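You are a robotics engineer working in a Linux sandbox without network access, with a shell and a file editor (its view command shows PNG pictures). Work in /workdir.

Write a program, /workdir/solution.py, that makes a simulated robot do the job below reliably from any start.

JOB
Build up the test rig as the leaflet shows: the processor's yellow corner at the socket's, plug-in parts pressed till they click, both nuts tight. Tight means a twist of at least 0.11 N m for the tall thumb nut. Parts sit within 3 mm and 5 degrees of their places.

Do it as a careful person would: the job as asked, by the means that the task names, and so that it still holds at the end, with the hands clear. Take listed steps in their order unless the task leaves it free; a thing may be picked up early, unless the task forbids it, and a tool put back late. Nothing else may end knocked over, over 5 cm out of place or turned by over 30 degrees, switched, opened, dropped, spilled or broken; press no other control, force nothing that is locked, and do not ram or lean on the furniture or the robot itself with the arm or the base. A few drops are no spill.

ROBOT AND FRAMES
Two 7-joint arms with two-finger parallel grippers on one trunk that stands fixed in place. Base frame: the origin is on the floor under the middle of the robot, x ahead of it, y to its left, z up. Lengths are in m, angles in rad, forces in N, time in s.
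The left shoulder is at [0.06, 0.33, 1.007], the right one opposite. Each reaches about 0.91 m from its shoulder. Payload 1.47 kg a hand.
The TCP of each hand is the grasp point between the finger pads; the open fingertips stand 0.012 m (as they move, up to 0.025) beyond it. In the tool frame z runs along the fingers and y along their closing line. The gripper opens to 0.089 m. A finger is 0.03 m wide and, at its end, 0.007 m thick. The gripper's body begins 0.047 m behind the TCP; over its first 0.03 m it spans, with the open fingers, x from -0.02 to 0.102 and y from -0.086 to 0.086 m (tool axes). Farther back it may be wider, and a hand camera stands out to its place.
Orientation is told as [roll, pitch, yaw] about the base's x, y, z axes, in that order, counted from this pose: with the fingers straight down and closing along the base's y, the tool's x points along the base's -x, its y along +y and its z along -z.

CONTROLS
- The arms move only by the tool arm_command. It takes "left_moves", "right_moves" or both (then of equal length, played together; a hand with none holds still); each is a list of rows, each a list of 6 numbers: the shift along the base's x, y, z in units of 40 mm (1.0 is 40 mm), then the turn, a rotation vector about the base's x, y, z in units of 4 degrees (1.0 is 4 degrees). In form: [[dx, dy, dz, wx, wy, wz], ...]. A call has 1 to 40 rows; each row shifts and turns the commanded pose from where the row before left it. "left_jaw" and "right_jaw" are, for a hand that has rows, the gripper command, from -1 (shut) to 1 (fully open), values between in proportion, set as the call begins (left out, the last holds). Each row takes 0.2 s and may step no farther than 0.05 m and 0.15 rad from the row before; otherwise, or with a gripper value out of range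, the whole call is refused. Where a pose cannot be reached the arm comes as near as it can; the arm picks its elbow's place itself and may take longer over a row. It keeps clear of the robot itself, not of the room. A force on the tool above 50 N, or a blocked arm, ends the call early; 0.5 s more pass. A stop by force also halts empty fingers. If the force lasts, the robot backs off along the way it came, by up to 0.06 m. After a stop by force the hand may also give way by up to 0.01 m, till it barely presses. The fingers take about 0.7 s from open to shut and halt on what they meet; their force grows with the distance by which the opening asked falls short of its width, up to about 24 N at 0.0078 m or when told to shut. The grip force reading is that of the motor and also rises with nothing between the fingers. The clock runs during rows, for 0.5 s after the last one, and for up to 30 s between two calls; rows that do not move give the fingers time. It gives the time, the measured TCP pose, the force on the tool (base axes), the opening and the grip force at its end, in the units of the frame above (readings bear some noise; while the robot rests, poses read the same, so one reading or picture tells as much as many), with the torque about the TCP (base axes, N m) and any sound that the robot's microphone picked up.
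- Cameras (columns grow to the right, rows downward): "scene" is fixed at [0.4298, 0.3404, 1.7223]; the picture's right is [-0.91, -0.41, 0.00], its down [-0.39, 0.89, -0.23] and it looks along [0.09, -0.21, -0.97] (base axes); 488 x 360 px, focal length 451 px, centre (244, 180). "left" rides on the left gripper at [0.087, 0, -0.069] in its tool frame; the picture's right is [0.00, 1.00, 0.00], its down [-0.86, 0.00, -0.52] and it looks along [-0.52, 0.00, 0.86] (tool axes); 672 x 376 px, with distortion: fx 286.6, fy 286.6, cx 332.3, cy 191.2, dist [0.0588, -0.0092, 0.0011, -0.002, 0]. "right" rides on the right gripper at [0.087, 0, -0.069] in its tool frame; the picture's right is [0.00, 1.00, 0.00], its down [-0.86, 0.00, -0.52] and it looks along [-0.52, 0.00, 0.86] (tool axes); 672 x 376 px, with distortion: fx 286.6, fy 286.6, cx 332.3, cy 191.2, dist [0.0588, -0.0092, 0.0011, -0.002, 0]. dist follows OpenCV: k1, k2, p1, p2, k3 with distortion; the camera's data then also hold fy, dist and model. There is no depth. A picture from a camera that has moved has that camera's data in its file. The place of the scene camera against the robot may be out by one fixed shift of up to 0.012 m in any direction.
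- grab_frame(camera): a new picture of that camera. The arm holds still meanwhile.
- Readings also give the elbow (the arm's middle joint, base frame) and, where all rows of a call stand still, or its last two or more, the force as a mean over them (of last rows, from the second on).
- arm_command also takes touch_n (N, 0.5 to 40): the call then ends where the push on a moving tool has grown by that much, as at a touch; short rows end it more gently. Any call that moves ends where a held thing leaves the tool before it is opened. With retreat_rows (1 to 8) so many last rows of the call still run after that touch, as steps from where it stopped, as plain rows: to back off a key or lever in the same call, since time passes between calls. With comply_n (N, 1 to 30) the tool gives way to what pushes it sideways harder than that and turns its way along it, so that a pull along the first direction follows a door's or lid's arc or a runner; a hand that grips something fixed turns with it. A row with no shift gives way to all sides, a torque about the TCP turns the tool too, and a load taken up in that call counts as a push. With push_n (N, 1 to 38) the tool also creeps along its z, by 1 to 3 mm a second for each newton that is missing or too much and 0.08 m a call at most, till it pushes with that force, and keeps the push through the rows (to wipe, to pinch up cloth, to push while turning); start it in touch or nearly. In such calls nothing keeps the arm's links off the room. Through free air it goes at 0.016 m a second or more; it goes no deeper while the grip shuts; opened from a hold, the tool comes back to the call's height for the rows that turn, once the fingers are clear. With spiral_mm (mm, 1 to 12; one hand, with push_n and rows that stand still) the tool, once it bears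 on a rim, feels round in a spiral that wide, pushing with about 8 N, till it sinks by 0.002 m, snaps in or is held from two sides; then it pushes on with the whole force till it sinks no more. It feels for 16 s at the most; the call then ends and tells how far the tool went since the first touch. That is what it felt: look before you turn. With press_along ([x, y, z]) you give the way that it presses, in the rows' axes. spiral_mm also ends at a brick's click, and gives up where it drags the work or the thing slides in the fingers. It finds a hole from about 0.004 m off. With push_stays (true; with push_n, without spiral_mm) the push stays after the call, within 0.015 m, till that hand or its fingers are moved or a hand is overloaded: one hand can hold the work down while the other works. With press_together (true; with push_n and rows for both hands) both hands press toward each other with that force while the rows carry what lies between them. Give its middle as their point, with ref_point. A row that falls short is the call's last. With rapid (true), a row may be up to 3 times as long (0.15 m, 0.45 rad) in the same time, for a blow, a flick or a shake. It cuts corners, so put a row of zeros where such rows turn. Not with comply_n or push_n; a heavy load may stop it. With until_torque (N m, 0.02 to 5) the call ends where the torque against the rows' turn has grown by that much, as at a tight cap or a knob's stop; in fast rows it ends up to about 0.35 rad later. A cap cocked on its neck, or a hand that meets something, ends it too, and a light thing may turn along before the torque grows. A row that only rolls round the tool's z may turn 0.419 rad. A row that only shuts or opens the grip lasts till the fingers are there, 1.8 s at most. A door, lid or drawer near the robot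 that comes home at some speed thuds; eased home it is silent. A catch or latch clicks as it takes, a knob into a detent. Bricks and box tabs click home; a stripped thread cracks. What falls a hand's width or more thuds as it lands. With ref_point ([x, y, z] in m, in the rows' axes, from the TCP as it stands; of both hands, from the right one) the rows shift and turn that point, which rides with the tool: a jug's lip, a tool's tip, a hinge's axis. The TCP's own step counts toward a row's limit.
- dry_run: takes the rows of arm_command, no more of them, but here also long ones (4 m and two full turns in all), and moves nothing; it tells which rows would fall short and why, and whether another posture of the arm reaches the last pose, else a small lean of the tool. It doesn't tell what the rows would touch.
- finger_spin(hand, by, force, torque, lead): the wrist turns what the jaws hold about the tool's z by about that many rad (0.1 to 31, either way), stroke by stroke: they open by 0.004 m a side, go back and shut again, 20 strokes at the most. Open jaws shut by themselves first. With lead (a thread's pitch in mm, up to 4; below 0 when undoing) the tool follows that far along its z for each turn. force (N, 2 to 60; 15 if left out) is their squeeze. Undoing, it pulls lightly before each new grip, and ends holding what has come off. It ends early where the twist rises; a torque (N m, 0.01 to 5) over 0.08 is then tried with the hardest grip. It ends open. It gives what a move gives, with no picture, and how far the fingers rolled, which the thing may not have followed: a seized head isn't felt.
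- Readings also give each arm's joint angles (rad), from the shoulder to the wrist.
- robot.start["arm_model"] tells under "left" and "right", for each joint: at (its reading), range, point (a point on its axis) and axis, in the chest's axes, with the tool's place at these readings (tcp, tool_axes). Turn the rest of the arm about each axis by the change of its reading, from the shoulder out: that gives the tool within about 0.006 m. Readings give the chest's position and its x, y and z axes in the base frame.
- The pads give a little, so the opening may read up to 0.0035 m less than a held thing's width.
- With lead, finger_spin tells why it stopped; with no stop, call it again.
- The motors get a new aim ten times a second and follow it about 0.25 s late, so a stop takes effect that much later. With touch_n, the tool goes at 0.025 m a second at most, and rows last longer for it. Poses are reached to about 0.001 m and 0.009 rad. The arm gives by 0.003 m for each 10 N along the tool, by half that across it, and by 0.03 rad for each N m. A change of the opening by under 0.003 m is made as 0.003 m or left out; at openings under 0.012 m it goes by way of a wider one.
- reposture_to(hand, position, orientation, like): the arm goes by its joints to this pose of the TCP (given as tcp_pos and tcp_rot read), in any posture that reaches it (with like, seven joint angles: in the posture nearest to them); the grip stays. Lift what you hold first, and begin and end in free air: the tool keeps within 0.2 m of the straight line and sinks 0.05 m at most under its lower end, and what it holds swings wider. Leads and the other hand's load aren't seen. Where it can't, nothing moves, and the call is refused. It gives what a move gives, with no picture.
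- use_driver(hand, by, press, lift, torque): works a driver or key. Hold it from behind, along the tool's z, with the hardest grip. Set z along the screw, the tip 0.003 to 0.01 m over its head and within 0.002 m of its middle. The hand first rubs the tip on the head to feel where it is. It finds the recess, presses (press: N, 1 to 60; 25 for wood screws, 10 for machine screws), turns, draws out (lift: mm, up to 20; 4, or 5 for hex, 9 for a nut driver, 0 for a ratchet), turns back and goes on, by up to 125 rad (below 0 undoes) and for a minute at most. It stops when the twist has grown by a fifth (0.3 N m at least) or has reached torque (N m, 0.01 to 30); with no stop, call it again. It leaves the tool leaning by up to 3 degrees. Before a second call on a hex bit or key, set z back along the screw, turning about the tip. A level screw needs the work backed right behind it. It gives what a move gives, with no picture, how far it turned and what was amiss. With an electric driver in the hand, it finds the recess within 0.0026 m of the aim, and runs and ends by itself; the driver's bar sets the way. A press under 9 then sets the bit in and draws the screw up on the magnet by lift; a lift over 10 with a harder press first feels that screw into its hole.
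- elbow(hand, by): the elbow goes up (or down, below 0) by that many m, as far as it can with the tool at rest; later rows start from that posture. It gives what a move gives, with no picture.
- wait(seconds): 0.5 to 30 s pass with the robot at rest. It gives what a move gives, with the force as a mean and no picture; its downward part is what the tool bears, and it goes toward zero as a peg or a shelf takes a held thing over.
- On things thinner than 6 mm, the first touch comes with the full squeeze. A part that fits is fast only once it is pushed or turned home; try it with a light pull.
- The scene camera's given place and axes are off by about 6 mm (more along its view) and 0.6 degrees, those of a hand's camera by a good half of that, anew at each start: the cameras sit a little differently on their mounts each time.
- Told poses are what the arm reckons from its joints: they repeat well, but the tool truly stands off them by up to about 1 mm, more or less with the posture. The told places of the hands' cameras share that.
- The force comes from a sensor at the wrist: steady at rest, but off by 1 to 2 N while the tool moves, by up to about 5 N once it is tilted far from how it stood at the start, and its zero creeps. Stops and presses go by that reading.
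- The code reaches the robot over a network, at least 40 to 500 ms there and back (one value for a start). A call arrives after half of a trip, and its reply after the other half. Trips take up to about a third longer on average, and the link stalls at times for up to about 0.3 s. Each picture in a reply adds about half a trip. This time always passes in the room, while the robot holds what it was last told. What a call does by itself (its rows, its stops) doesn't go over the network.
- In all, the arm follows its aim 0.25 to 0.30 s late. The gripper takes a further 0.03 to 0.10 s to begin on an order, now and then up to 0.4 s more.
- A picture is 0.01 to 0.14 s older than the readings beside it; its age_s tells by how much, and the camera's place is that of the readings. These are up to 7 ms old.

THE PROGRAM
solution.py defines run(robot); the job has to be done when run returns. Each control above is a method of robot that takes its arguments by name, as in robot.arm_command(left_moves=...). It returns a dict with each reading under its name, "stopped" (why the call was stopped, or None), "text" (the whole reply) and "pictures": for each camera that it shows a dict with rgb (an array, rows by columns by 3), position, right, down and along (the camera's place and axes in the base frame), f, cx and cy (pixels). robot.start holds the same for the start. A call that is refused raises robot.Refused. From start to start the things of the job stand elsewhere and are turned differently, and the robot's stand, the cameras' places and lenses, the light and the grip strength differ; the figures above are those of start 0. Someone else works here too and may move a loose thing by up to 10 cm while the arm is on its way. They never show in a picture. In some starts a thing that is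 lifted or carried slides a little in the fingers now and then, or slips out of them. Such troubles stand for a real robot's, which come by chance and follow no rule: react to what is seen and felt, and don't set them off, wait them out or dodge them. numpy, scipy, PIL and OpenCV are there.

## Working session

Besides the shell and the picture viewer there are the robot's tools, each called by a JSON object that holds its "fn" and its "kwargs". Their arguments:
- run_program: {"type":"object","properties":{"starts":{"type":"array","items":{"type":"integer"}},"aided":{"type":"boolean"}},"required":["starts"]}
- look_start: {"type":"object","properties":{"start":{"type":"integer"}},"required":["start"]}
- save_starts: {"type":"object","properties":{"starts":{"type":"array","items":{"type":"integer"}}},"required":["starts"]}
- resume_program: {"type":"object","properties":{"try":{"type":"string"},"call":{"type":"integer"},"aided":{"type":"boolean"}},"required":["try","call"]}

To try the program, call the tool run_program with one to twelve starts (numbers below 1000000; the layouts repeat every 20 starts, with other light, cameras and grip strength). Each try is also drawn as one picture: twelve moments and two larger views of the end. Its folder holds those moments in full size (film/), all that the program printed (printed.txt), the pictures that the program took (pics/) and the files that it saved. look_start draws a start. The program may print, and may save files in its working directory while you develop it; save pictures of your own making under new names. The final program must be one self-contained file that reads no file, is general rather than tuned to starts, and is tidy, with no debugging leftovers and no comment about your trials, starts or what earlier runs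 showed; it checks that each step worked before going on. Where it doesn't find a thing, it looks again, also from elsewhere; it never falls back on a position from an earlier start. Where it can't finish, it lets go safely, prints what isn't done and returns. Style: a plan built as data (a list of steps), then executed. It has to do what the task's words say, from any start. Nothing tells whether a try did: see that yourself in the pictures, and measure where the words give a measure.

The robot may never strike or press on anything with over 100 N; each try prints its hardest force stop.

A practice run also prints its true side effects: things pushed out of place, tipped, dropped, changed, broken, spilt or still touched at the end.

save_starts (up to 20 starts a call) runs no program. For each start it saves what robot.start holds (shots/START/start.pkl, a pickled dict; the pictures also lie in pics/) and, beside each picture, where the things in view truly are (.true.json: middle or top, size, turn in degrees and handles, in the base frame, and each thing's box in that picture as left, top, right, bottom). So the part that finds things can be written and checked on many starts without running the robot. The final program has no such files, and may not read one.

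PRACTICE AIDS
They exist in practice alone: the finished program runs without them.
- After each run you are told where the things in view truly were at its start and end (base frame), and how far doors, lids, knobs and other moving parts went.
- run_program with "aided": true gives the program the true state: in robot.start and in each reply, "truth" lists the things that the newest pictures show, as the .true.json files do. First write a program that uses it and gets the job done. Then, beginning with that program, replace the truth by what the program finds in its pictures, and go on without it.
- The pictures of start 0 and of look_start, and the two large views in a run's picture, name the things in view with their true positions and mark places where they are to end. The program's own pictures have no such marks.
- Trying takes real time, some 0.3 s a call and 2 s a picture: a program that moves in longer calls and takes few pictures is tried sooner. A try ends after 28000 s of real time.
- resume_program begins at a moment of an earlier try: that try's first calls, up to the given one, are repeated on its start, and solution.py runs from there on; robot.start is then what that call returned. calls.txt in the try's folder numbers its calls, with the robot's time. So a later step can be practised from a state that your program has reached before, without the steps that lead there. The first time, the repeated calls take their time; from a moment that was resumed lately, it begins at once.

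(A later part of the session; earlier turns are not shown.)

View /workdir/v/o.png

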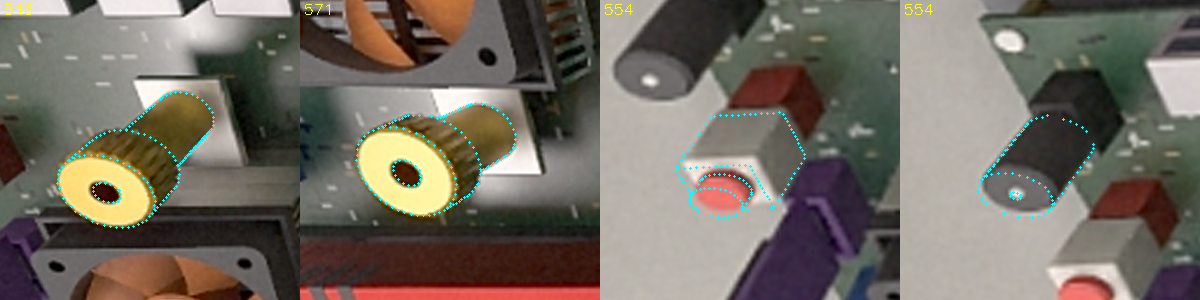

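{"fn": "run_program", "kwargs": {"starts": [90,91,92,93,94,95,96,97,98,99]}}

```text
start 90: the program ran to its end; ended at 1177 s after 540 calls; force stops 0; side effects: none; picture: runs/044_start90/film.png
truly, at the start (base frame, m): test rig middle [0.549, -0.035, 0.76], turned -89.0 degrees; test processor middle [0.372, -0.196, 0.76], turned -86.0 degrees; processor cooler middle [0.481, -0.234, 0.752], turned 97.0 degrees; memory module middle [0.495, 0.177, 0.765], turned -180.0 degrees; memory module middle [0.537, 0.177, 0.765], turned -180.0 degrees; graphics card middle [0.629, 0.177, 0.783], turned -90.0 degrees; network card middle [0.577, 0.211, 0.778], turned -90.0 degrees; flash drive middle [0.582, 0.13, 0.788], turned -90.0 degrees; round beeper middle [0.395, 0.22, 0.758], turned -90.0 degrees; start module middle [0.395, 0.14, 0.759], turned -90.0 degrees; code display middle [0.443, 0.22, 0.765], turned -90.0 degrees; clock module middle [0.443, 0.14, 0.765], turned -90.0 degrees; square heat sink middle [0.563, -0.221, 0.747], turned -16.0 degrees; long heat sink middle [0.732, -0.26, 0.746], turned -79.0 degrees; tall thumb nut middle [0.356, -0.248, 0.764], turned 94.0 degrees; tall thumb nut middle [0.397, -0.282, 0.764], turned 94.0 degrees
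truly, at the end (base frame, m): test rig middle [0.548, -0.036, 0.76], turned -89.0 degrees; processor cooler middle [0.513, -0.024, 0.779], turned 91.0 degrees; memory module middle [0.52, -0.12, 0.778], turned -89.0 degrees; memory module middle [0.519, -0.098, 0.778], turned -89.0 degrees; graphics card middle [0.643, -0.022, 0.796], turned -90.0 degrees; network card middle [0.603, 0.015, 0.791], turned -89.0 degrees; flash drive middle [0.616, -0.108, 0.801], turned -89.0 degrees; round beeper middle [0.451, 0.035, 0.771], turned -89.0 degrees; start module middle [0.452, 0.001, 0.771], turned -90.0 degrees; code display middle [0.451, -0.034, 0.778], turned -90.0 degrees; clock module middle [0.451, -0.073, 0.778], turned -90.0 degrees; square heat sink middle [0.604, -0.057, 0.767], turned -89.0 degrees; long heat sink middle [0.563, -0.023, 0.769], turned -89.0 degrees; tall thumb nut middle [0.512, 0.018, 0.787], turned -25.0 degrees; tall thumb nut middle [0.513, -0.066, 0.787], turned 17.0 degrees; cooler fan middle [0.513, -0.024, 0.794], turned -179.0 degrees
fan: the fan is not where it was

start 91: the program ran to its end; ended at 1298 s after 522 calls; force stops 0; side effects: none; picture: runs/044_start91/film.png
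truly, at the start (base frame, m): test rig middle [0.381, -0.03, 0.76], turned -93.0 degrees; test processor middle [0.275, -0.207, 0.76], turned -90.0 degrees; processor cooler middle [0.36, -0.214, 0.752], turned -89.0 degrees; memory module middle [0.36, 0.183, 0.765], turned -178.0 degrees; memory module middle [0.402, 0.184, 0.765], turned -178.0 degrees; graphics card middle [0.494, 0.188, 0.783], turned -88.0 degrees; network card middle [0.441, 0.219, 0.778], turned -88.0 degrees; flash drive middle [0.448, 0.139, 0.788], turned -88.0 degrees; round beeper middle [0.258, 0.222, 0.758], turned -88.0 degrees; start module middle [0.261, 0.142, 0.759], turned -88.0 degrees; code display middle [0.306, 0.224, 0.765], turned -88.0 degrees; clock module middle [0.309, 0.144, 0.765], turned -88.0 degrees; square heat sink middle [0.538, -0.195, 0.747], turned 85.0 degrees; long heat sink middle [0.419, -0.288, 0.746], turned 95.0 degrees; tall thumb nut middle [0.255, -0.258, 0.764], turned 90.0 degrees; tall thumb nut middle [0.293, -0.294, 0.764], turned 90.0 degrees
truly, at the end (base frame, m): test rig middle [0.379, -0.029, 0.76], turned -94.0 degrees; processor cooler middle [0.345, -0.014, 0.779], turned 86.0 degrees; memory module middle [0.344, -0.111, 0.778], turned -94.0 degrees; memory module middle [0.345, -0.089, 0.778], turned -94.0 degrees; graphics card middle [0.474, -0.023, 0.796], turned -94.0 degrees; network card middle [0.438, 0.017, 0.791], turned -94.0 degrees; flash drive middle [0.44, -0.106, 0.801], turned -94.0 degrees; round beeper middle [0.288, 0.05, 0.771], turned -94.0 degrees; start module middle [0.286, 0.016, 0.771], turned -94.0 degrees; code display middle [0.282, -0.019, 0.778], turned -94.0 degrees; clock module middle [0.279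, -0.058, 0.778], turned -94.0 degrees; square heat sink middle [0.433, -0.054, 0.767], turned 86.0 degrees; long heat sink middle [0.395, -0.018, 0.769], turned 86.0 degrees; tall thumb nut middle [0.347, 0.028, 0.787], turned -74.0 degrees; tall thumb nut middle [0.341, -0.056, 0.787], turned 149.0 degrees; cooler fan middle [0.345, -0.014, 0.794], turned -94.0 degrees

start 92: the program ran to its end; ended at 1150 s after 530 calls; force stops 0; side effects: none; picture: runs/044_start92/film.png
truly, at the start (base frame, m): test rig middle [0.565, 0.015, 0.76], turned -90.0 degrees; test processor middle [0.433, -0.137, 0.76], turned -90.0 degrees; processor cooler middle [0.626, -0.184, 0.752], turned 137.0 degrees; memory module middle [0.506, 0.231, 0.765], turned -173.0 degrees; memory module middle [0.548, 0.235, 0.765], turned -173.0 degrees; graphics card middle [0.639, 0.246, 0.783], turned -83.0 degrees; network card middle [0.584, 0.273, 0.778], turned -83.0 degrees; flash drive middle [0.598, 0.194, 0.788], turned -83.0 degrees; round beeper middle [0.402, 0.262, 0.758], turned -83.0 degrees; start module middle [0.411, 0.182, 0.759], turned -83.0 degrees; code display middle [0.449, 0.267, 0.765], turned -83.0 degrees; clock module middle [0.459, 0.188, 0.765], turned -83.0 degrees; square heat sink middle [0.734, -0.026, 0.747], turned 148.0 degrees; long heat sink middle [0.521, -0.159, 0.746], turned 47.0 degrees; tall thumb nut middle [0.413, -0.188, 0.764], turned 90.0 degrees; tall thumb nut middle [0.451, -0.224, 0.764], turned 90.0 degrees
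truly, at the end (base frame, m): test rig middle [0.564, 0.014, 0.76], turned -90.0 degrees; processor cooler middle [0.528, 0.026, 0.779], turned -90.0 degrees; memory module middle [0.534, -0.07, 0.778], turned -90.0 degrees; memory module middle [0.534, -0.048, 0.778], turned -90.0 degrees; graphics card middle [0.659, 0.026, 0.796], turned -91.0 degrees; network card middle [0.619, 0.064, 0.791], turned -90.0 degrees; flash drive middle [0.63, -0.059, 0.801], turned -90.0 degrees; round beeper middle [0.468, 0.087, 0.771], turned -91.0 degrees; start module middle [0.468, 0.053, 0.771], turned -91.0 degrees; code display middle [0.466, 0.018, 0.778], turned -90.0 degrees; clock module middle [0.466, -0.021, 0.778], turned -91.0 degrees; square heat sink middle [0.619, -0.008, 0.767], turned 180.0 degrees; long heat sink middle [0.579, 0.026, 0.769], turned -90.0 degrees; tall thumb nut middle [0.528, 0.068, 0.787], turned -73.0 degrees; tall thumb nut middle [0.528, -0.016, 0.787], turned -74.0 degrees; cooler fan middle [0.528, 0.026, 0.794], turned -90.0 degrees

start 93: the program ran to its end; ended at 1205 s after 539 calls; force stops 0; side effects: none; picture: runs/044_start93/film.png
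truly, at the start (base frame, m): test rig middle [0.515, 0.115, 0.76], turned -90.0 degrees; test processor middle [0.428, -0.059, 0.76], turned -94.0 degrees; processor cooler middle [0.344, 0.059, 0.752], turned 102.0 degrees; memory module middle [0.512, 0.339, 0.765], turned 176.0 degrees; memory module middle [0.554, 0.335, 0.765], turned 176.0 degrees; graphics card middle [0.646, 0.328, 0.783], turned -94.0 degrees; network card middle [0.596, 0.366, 0.778], turned -94.0 degrees; flash drive middle [0.595, 0.285, 0.788], turned -94.0 degrees; round beeper middle [0.415, 0.389, 0.758], turned -94.0 degrees; start module middle [0.409, 0.309, 0.759], turned -94.0 degrees; code display middle [0.463, 0.385, 0.765], turned -94.0 degrees; clock module middle [0.457, 0.306, 0.765], turned -94.0 degrees; square heat sink middle [0.583, -0.155, 0.747], turned -151.0 degrees; long heat sink middle [0.683, -0.046, 0.746], turned -152.0 degrees; tall thumb nut middle [0.405, -0.108, 0.764], turned 86.0 degrees; tall thumb nut middle [0.44, -0.147, 0.764], turned 86.0 degrees
truly, at the end (base frame, m): test rig middle [0.515, 0.115, 0.76], turned -90.0 degrees; processor cooler middle [0.479, 0.128, 0.779], turned -90.0 degrees; memory module middle [0.484, 0.031, 0.778], turned -90.0 degrees; memory module middle [0.484, 0.053, 0.778], turned -90.0 degrees; graphics card middle [0.609, 0.127, 0.796], turned -90.0 degrees; network card middle [0.57, 0.165, 0.791], turned -90.0 degrees; flash drive middle [0.58, 0.042, 0.801], turned -90.0 degrees; round beeper middle [0.419, 0.187, 0.771], turned 90.0 degrees; start module middle [0.419, 0.154, 0.771], turned -90.0 degrees; code display middle [0.417, 0.118, 0.778], turned -90.0 degrees; clock module middle [0.417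, 0.079, 0.778], turned -91.0 degrees; square heat sink middle [0.57, 0.093, 0.767], turned 89.0 degrees; long heat sink middle [0.53, 0.127, 0.769], turned -90.0 degrees; tall thumb nut middle [0.479, 0.169, 0.787], turned -167.0 degrees; tall thumb nut middle [0.478, 0.085, 0.787], turned 153.0 degrees; cooler fan middle [0.479, 0.128, 0.794], turned 90.0 degrees

start 94: the program ran to its end; ended at 1173 s after 513 calls; force stops 0; side effects: none; picture: runs/044_start94/film.png
truly, at the start (base frame, m): test rig middle [0.563, -0.041, 0.76], turned -94.0 degrees; test processor middle [0.354, -0.126, 0.76], turned -89.0 degrees; processor cooler middle [0.485, -0.224, 0.752], turned -96.0 degrees; memory module middle [0.501, 0.187, 0.765], turned 174.0 degrees; memory module middle [0.543, 0.183, 0.765], turned 174.0 degrees; graphics card middle [0.635, 0.172, 0.783], turned -96.0 degrees; network card middle [0.586, 0.212, 0.778], turned -96.0 degrees; flash drive middle [0.582, 0.131, 0.788], turned -96.0 degrees; round beeper middle [0.407, 0.241, 0.758], turned -96.0 degrees; start module middle [0.398, 0.162, 0.759], turned -96.0 degrees; code display middle [0.454, 0.236, 0.765], turned -96.0 degrees; clock module middle [0.445, 0.157, 0.765], turned -96.0 degrees; square heat sink middle [0.379, -0.055, 0.747], turned 127.0 degrees; long heat sink middle [0.647, -0.262, 0.746], turned 110.0 degrees; tall thumb nut middle [0.335, -0.177, 0.764], turned 91.0 degrees; tall thumb nut middle [0.373, -0.213, 0.764], turned 91.0 degrees
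truly, at the end (base frame, m): test rig middle [0.562, -0.041, 0.76], turned -94.0 degrees; processor cooler middle [0.527, -0.028, 0.779], turned -94.0 degrees; memory module middle [0.527, -0.123, 0.778], turned -93.0 degrees; memory module middle [0.528, -0.101, 0.778], turned -94.0 degrees; graphics card middle [0.657, -0.035, 0.796], turned -94.0 degrees; network card middle [0.62, 0.005, 0.791], turned -94.0 degrees; flash drive middle [0.623, -0.118, 0.801], turned -94.0 degrees; round beeper middle [0.47, 0.036, 0.771], turned 86.0 degrees; start module middle [0.468, 0.002, 0.771], turned 86.0 degrees; code display middle [0.464, -0.032, 0.778], turned -94.0 degrees; clock module middle [0.462, -0.071, 0.778], turned -94.0 degrees; square heat sink middle [0.615, -0.067, 0.767], turned -3.0 degrees; long heat sink middle [0.577, -0.03, 0.769], turned -94.0 degrees; tall thumb nut middle [0.529, 0.015, 0.787], turned -123.0 degrees; tall thumb nut middle [0.524, -0.069, 0.787], turned 14.0 degrees; cooler fan middle [0.527, -0.028, 0.794], turned 87.0 degrees

start 95: the program ran to its end; ended at 1181 s after 517 calls; force stops 0; side effects: none; picture: runs/044_start95/film.png
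truly, at the start (base frame, m): test rig middle [0.565, 0.015, 0.76], turned -90.0 degrees; test processor middle [0.438, -0.157, 0.76], turned -91.0 degrees; processor cooler middle [0.546, -0.173, 0.752], turned 59.0 degrees; memory module middle [0.503, 0.237, 0.765], turned 178.0 degrees; memory module middle [0.545, 0.236, 0.765], turned 178.0 degrees; graphics card middle [0.637, 0.232, 0.783], turned -92.0 degrees; network card middle [0.587, 0.267, 0.778], turned -92.0 degrees; flash drive middle [0.588, 0.187, 0.788], turned -92.0 degrees; round beeper middle [0.405, 0.285, 0.758], turned -92.0 degrees; start module middle [0.402, 0.205, 0.759], turned -92.0 degrees; code display middle [0.453, 0.282, 0.765], turned -92.0 degrees; clock module middle [0.45, 0.203, 0.765], turned -92.0 degrees; square heat sink middle [0.769, -0.203, 0.747], turned 161.0 degrees; long heat sink middle [0.701, -0.175, 0.746], turned -24.0 degrees; tall thumb nut middle [0.417, -0.207, 0.764], turned 89.0 degrees; tall thumb nut middle [0.454, -0.244, 0.764], turned 89.0 degrees
truly, at the end (base frame, m): test rig middle [0.565, 0.015, 0.76], turned -90.0 degrees; processor cooler middle [0.528, 0.027, 0.779], turned 90.0 degrees; memory module middle [0.534, -0.069, 0.778], turned -90.0 degrees; memory module middle [0.534, -0.047, 0.778], turned -90.0 degrees; graphics card middle [0.659, 0.026, 0.796], turned -90.0 degrees; network card middle [0.62, 0.064, 0.791], turned -90.0 degrees; flash drive middle [0.63, -0.059, 0.801], turned -90.0 degrees; round beeper middle [0.469, 0.087, 0.771], turned 90.0 degrees; start module middle [0.468, 0.053, 0.771], turned 89.0 degrees; code display middle [0.467, 0.018, 0.778], turned -90.0 degrees; clock module middle [0.467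, -0.021, 0.778], turned -90.0 degrees; square heat sink middle [0.619, -0.008, 0.767], turned 180.0 degrees; long heat sink middle [0.58, 0.027, 0.769], turned -90.0 degrees; tall thumb nut middle [0.529, 0.069, 0.787], turned -72.0 degrees; tall thumb nut middle [0.528, -0.015, 0.787], turned -53.0 degrees; cooler fan middle [0.528, 0.027, 0.794], turned 90.0 degrees

start 96: the program ran to its end; ended at 1784 s after 690 calls; force stops 0; side effects: none; picture: runs/044_start96/film.png
truly, at the start (base frame, m): test rig middle [0.616, 0.07, 0.76], turned -88.0 degrees; test processor middle [0.476, -0.089, 0.76], turned -87.0 degrees; processor cooler middle [0.566, -0.112, 0.752], turned -89.0 degrees; memory module middle [0.548, 0.284, 0.765], turned 177.0 degrees; memory module middle [0.59, 0.282, 0.765], turned 177.0 degrees; graphics card middle [0.682, 0.276, 0.783], turned -93.0 degrees; network card middle [0.632, 0.313, 0.778], turned -93.0 degrees; flash drive middle [0.632, 0.232, 0.788], turned -93.0 degrees; round beeper middle [0.451, 0.333, 0.758], turned -93.0 degrees; start module middle [0.446, 0.253, 0.759], turned -93.0 degrees; code display middle [0.498, 0.33, 0.765], turned -93.0 degrees; clock module middle [0.494, 0.25, 0.765], turned -93.0 degrees; square heat sink middle [0.746, -0.148, 0.747], turned 75.0 degrees; long heat sink middle [0.64, -0.171, 0.746], turned -113.0 degrees; tall thumb nut middle [0.458, -0.141, 0.764], turned 93.0 degrees; tall thumb nut middle [0.498, -0.175, 0.764], turned 93.0 degrees
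truly, at the end (base frame, m): test rig middle [0.615, 0.07, 0.76], turned -88.0 degrees; processor cooler middle [0.579, 0.082, 0.779], turned -88.0 degrees; memory module middle [0.588, -0.015, 0.778], turned -88.0 degrees; memory module middle [0.587, 0.007, 0.778], turned -88.0 degrees; graphics card middle [0.709, 0.086, 0.796], turned -88.0 degrees; network card middle [0.668, 0.122, 0.791], turned -88.0 degrees; flash drive middle [0.684, 0.0, 0.801], turned -88.0 degrees; round beeper middle [0.517, 0.139, 0.771], turned 92.0 degrees; start module middle [0.518, 0.105, 0.771], turned 91.0 degrees; code display middle [0.517, 0.07, 0.778], turned -88.0 degrees; clock module middle [0.519, 0.031, 0.778], turned -87.0 degrees; square heat sink middle [0.671, 0.05, 0.767], turned 92.0 degrees; long heat sink middle [0.63, 0.083, 0.769], turned 92.0 degrees; tall thumb nut middle [0.577, 0.123, 0.787], turned 96.0 degrees; tall thumb nut middle [0.58, 0.039, 0.787], turned -2.0 degrees; cooler fan middle [0.579, 0.082, 0.794], turned 2.0 degrees
second thumb nut: it slipped out of the fingers
code display: it slipped out of the fingers
code display: it slipped out of the fingers

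start 97: the program ran to its end; ended at 1484 s after 600 calls; force stops 0; side effects: none; picture: runs/044_start97/film.png
truly, at the start (base frame, m): test rig middle [0.633, 0.016, 0.76], turned -91.0 degrees; test processor middle [0.482, -0.15, 0.76], turned -101.0 degrees; processor cooler middle [0.597, -0.161, 0.752], turned -90.0 degrees; memory module middle [0.607, 0.233, 0.765], turned -179.0 degrees; memory module middle [0.649, 0.233, 0.765], turned -179.0 degrees; graphics card middle [0.742, 0.235, 0.783], turned -89.0 degrees; network card middle [0.689, 0.268, 0.778], turned -89.0 degrees; flash drive middle [0.695, 0.187, 0.788], turned -89.0 degrees; round beeper middle [0.507, 0.274, 0.758], turned -89.0 degrees; start module middle [0.508, 0.194, 0.759], turned -89.0 degrees; code display middle [0.555, 0.275, 0.765], turned -89.0 degrees; clock module middle [0.556, 0.195, 0.765], turned -89.0 degrees; square heat sink middle [0.855, -0.245, 0.747], turned -107.0 degrees; long heat sink middle [0.778, -0.148, 0.746], turned -145.0 degrees; tall thumb nut middle [0.452, -0.196, 0.764], turned 79.0 degrees; tall thumb nut middle [0.483, -0.238, 0.764], turned 79.0 degrees
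truly, at the end (base frame, m): test rig middle [0.633, 0.016, 0.76], turned -91.0 degrees; processor cooler middle [0.597, 0.028, 0.779], turned -91.0 degrees; memory module middle [0.601, -0.068, 0.778], turned -91.0 degrees; memory module middle [0.601, -0.046, 0.778], turned -91.0 degrees; graphics card middle [0.727, 0.026, 0.796], turned -91.0 degrees; network card middle [0.689, 0.064, 0.791], turned -91.0 degrees; flash drive middle [0.697, -0.059, 0.801], turned -91.0 degrees; round beeper middle [0.538, 0.09, 0.771], turned 89.0 degrees; start module middle [0.537, 0.056, 0.771], turned 88.0 degrees; code display middle [0.535, 0.021, 0.778], turned -92.0 degrees; clock module middle [0.534, -0.018, 0.778], turned -91.0 degrees; square heat sink middle [0.687, -0.007, 0.767], turned -91.0 degrees; long heat sink middle [0.648, 0.027, 0.769], turned 89.0 degrees; tall thumb nut middle [0.598, 0.07, 0.787], turned -118.0 degrees; tall thumb nut middle [0.596, -0.014, 0.787], turned -121.0 degrees; cooler fan middle [0.597, 0.028, 0.794], turned 88.0 degrees
first memory module: it slipped out of the fingers
first memory module: it did not come up

start 98: the program ran to its end; ended at 1356 s after 521 calls; force stops 0; side effects: none; picture: runs/044_start98/film.png
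truly, at the start (base frame, m): test rig middle [0.449, 0.071, 0.76], turned -91.0 degrees; test processor middle [0.335, -0.097, 0.76], turned -94.0 degrees; processor cooler middle [0.474, -0.139, 0.752], turned -13.0 degrees; memory module middle [0.436, 0.29, 0.765], turned 179.0 degrees; memory module middle [0.478, 0.289, 0.765], turned 179.0 degrees; graphics card middle [0.571, 0.288, 0.783], turned -91.0 degrees; network card middle [0.519, 0.322, 0.778], turned -91.0 degrees; flash drive middle [0.522, 0.241, 0.788], turned -91.0 degrees; round beeper middle [0.337, 0.335, 0.758], turned -91.0 degrees; start module middle [0.336, 0.255, 0.759], turned -91.0 degrees; code display middle [0.385, 0.334, 0.765], turned -91.0 degrees; clock module middle [0.384, 0.254, 0.765], turned -91.0 degrees; square heat sink middle [0.625, -0.031, 0.747], turned 69.0 degrees; long heat sink middle [0.638, 0.041, 0.746], turned 113.0 degrees; tall thumb nut middle [0.312, -0.146, 0.764], turned 86.0 degrees; tall thumb nut middle [0.347, -0.185, 0.764], turned 86.0 degrees
truly, at the end (base frame, m): test rig middle [0.449, 0.071, 0.76], turned -91.0 degrees; processor cooler middle [0.414, 0.083, 0.779], turned 89.0 degrees; memory module middle [0.418, -0.013, 0.778], turned -91.0 degrees; memory module middle [0.418, 0.009, 0.778], turned -91.0 degrees; graphics card middle [0.544, 0.082, 0.796], turned -91.0 degrees; network card middle [0.505, 0.12, 0.791], turned -91.0 degrees; flash drive middle [0.514, -0.003, 0.801], turned -91.0 degrees; round beeper middle [0.354, 0.144, 0.771], turned -91.0 degrees; start module middle [0.353, 0.11, 0.771], turned -91.0 degrees; code display middle [0.351, 0.075, 0.778], turned -91.0 degrees; clock module middle [0.351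, 0.036, 0.778], turned -92.0 degrees; square heat sink middle [0.504, 0.048, 0.767], turned 179.0 degrees; long heat sink middle [0.464, 0.083, 0.769], turned 89.0 degrees; tall thumb nut middle [0.414, 0.125, 0.787], turned 109.0 degrees; tall thumb nut middle [0.413, 0.041, 0.787], turned 110.0 degrees; cooler fan middle [0.414, 0.083, 0.794], turned 179.0 degrees

start 99: the program ran to its end; ended at 1255 s after 536 calls; force stops 0; side effects: none; picture: runs/044_start99/film.png
truly, at the start (base frame, m): test rig middle [0.495, 0.068, 0.76], turned -91.0 degrees; test processor middle [0.389, -0.096, 0.76], turned -96.0 degrees; processor cooler middle [0.481, -0.144, 0.752], turned -87.0 degrees; memory module middle [0.45, 0.29, 0.765], turned -176.0 degrees; memory module middle [0.491, 0.293, 0.765], turned -176.0 degrees; graphics card middle [0.584, 0.3, 0.783], turned -86.0 degrees; network card middle [0.529, 0.33, 0.778], turned -86.0 degrees; flash drive middle [0.54, 0.25, 0.788], turned -86.0 degrees; round beeper middle [0.347, 0.326, 0.758], turned -86.0 degrees; start module middle [0.353, 0.246, 0.759], turned -86.0 degrees; code display middle [0.394, 0.329, 0.765], turned -86.0 degrees; clock module middle [0.401, 0.249, 0.765], turned -86.0 degrees; square heat sink middle [0.561, -0.195, 0.747], turned 180.0 degrees; long heat sink middle [0.679, -0.105, 0.746], turned -36.0 degrees; tall thumb nut middle [0.364, -0.144, 0.764], turned 84.0 degrees; tall thumb nut middle [0.398, -0.184, 0.764], turned 84.0 degrees
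truly, at the end (base frame, m): test rig middle [0.495, 0.068, 0.76], turned -91.0 degrees; processor cooler middle [0.46, 0.082, 0.779], turned -91.0 degrees; memory module middle [0.464, -0.015, 0.778], turned -91.0 degrees; memory module middle [0.464, 0.007, 0.778], turned -91.0 degrees; graphics card middle [0.59, 0.079, 0.796], turned -91.0 degrees; network card middle [0.551, 0.117, 0.791], turned -91.0 degrees; flash drive middle [0.56, -0.006, 0.801], turned -91.0 degrees; round beeper middle [0.4, 0.142, 0.771], turned -91.0 degrees; start module middle [0.4, 0.108, 0.771], turned -91.0 degrees; code display middle [0.397, 0.073, 0.778], turned -91.0 degrees; clock module middle [0.397, 0.034, 0.778], turned -91.0 degrees; square heat sink middle [0.55, 0.046, 0.767], turned 89.0 degrees; long heat sink middle [0.51, 0.08, 0.769], turned -91.0 degrees; tall thumb nut middle [0.46, 0.123, 0.787], turned -162.0 degrees; tall thumb nut middle [0.459, 0.039, 0.787], turned 64.0 degrees; cooler fan middle [0.46, 0.082, 0.794], turned -91.0 degrees
```

```bash
cd /workdir; python dev/chk.py 044 90:549,-35,-89 91:381,-30,-93 92:565,15,-90 93:515,115,-90 94:563,-41,-94 95:565,15,-90 96:616,70,-88 97:633,16,-91 98:449,71,-91 99:495,68,-91; cmp solution.py /tmp/final_v18.py && cmp solution.py runs/044_start99/solution.py && echo same; grep -nE "open\(|pickle|truth|note\(|imwrite|np\.load|TODO|trial|\.json" solution.py; grep -nE "^(import|from) " solution.py; grep -n "print(" solution.py; grep -nE "#.*(start [0-9]|run |earlier)" solution.py; cat runs/043_start8*/printed.txt runs/044_start9*/printed.txt | sort | uniq -c
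```

```text
('90', (0.95, array([-0.1,  0. ,  0.8, -0.4,  0.3,  0.2])))
('91', (0.95, array([ 0.3,  0.2,  0.5, -0.1, -0.8,  0.1])))
('92', (0.97, array([ 0.1, -0.3,  0.5, -0.5,  0.2,  0.1])))
('93', (0.95, array([ 0.3, -0.7,  0.4,  0.4, -1.4, -0.6])))
('94', (0.99, array([ 0.2, -0.3,  0.4, -0.6, -0.2, -0.2])))
('95', (0.98, array([ 0.3,  0.2,  0.2, -1.1, -0. ,  0.1])))
('96', (0.95, array([-0.5, -0. ,  0.2, -1.3,  1. ,  0.1])))
('97', (0.99, array([-0.3, -0.4,  0.1,  0.1, -0.4, -0.3])))
('98', (0.95, array([ 0.4,  0.3,  0.1,  0.7, -0.3,  0.3])))
('99', (0.96, array([ 0.2, -0.1,  0.6, -0.9,  0.1,  0.3])))
same
5:from dataclasses import dataclass, field, replace
7:import cv2
8:import numpy as np
9:from scipy.ndimage import distance_transform_edt
10:from scipy.optimize import least_squares
11:from scipy.spatial.transform import Rotation
2339:                print(f"{step.name}: {trouble}")
2366:        print(f"Stopped at the {step.name}: {reason}. Not done: {', '.join(undone)}.")
2370:        print(f"The hands could not be taken away: {trouble}.")
1876:NUT_TORQUE = 0.15  # N m; the twist that ends a nut's run down its thread
      2 code display: it slipped out of the fingers
      2 cooler: the cooler is not where it was
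      1 fan: the fan is not where it was
      1 first memory module: it did not come up
      1 first memory module: it slipped out of the fingers
      1 first thumb nut: it slipped out of the fingers
      2 long heat sink: it slipped out of the fingers
      1 network card: it slipped out of the fingers
      1 second thumb nut: it slipped out of the fingers
      1 square heat sink: the square heat sink is not where it was
```

View /workdir/v/o.png

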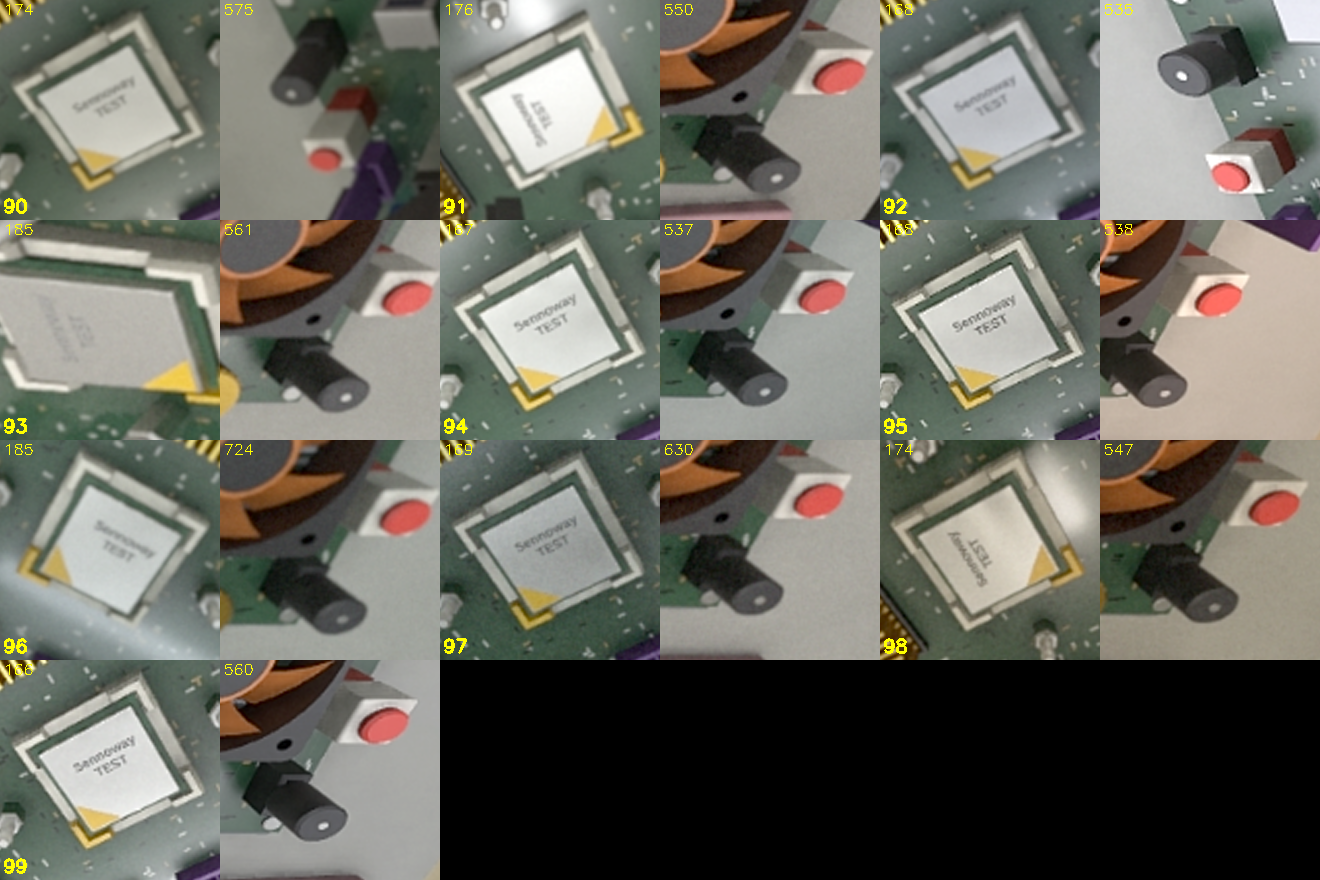

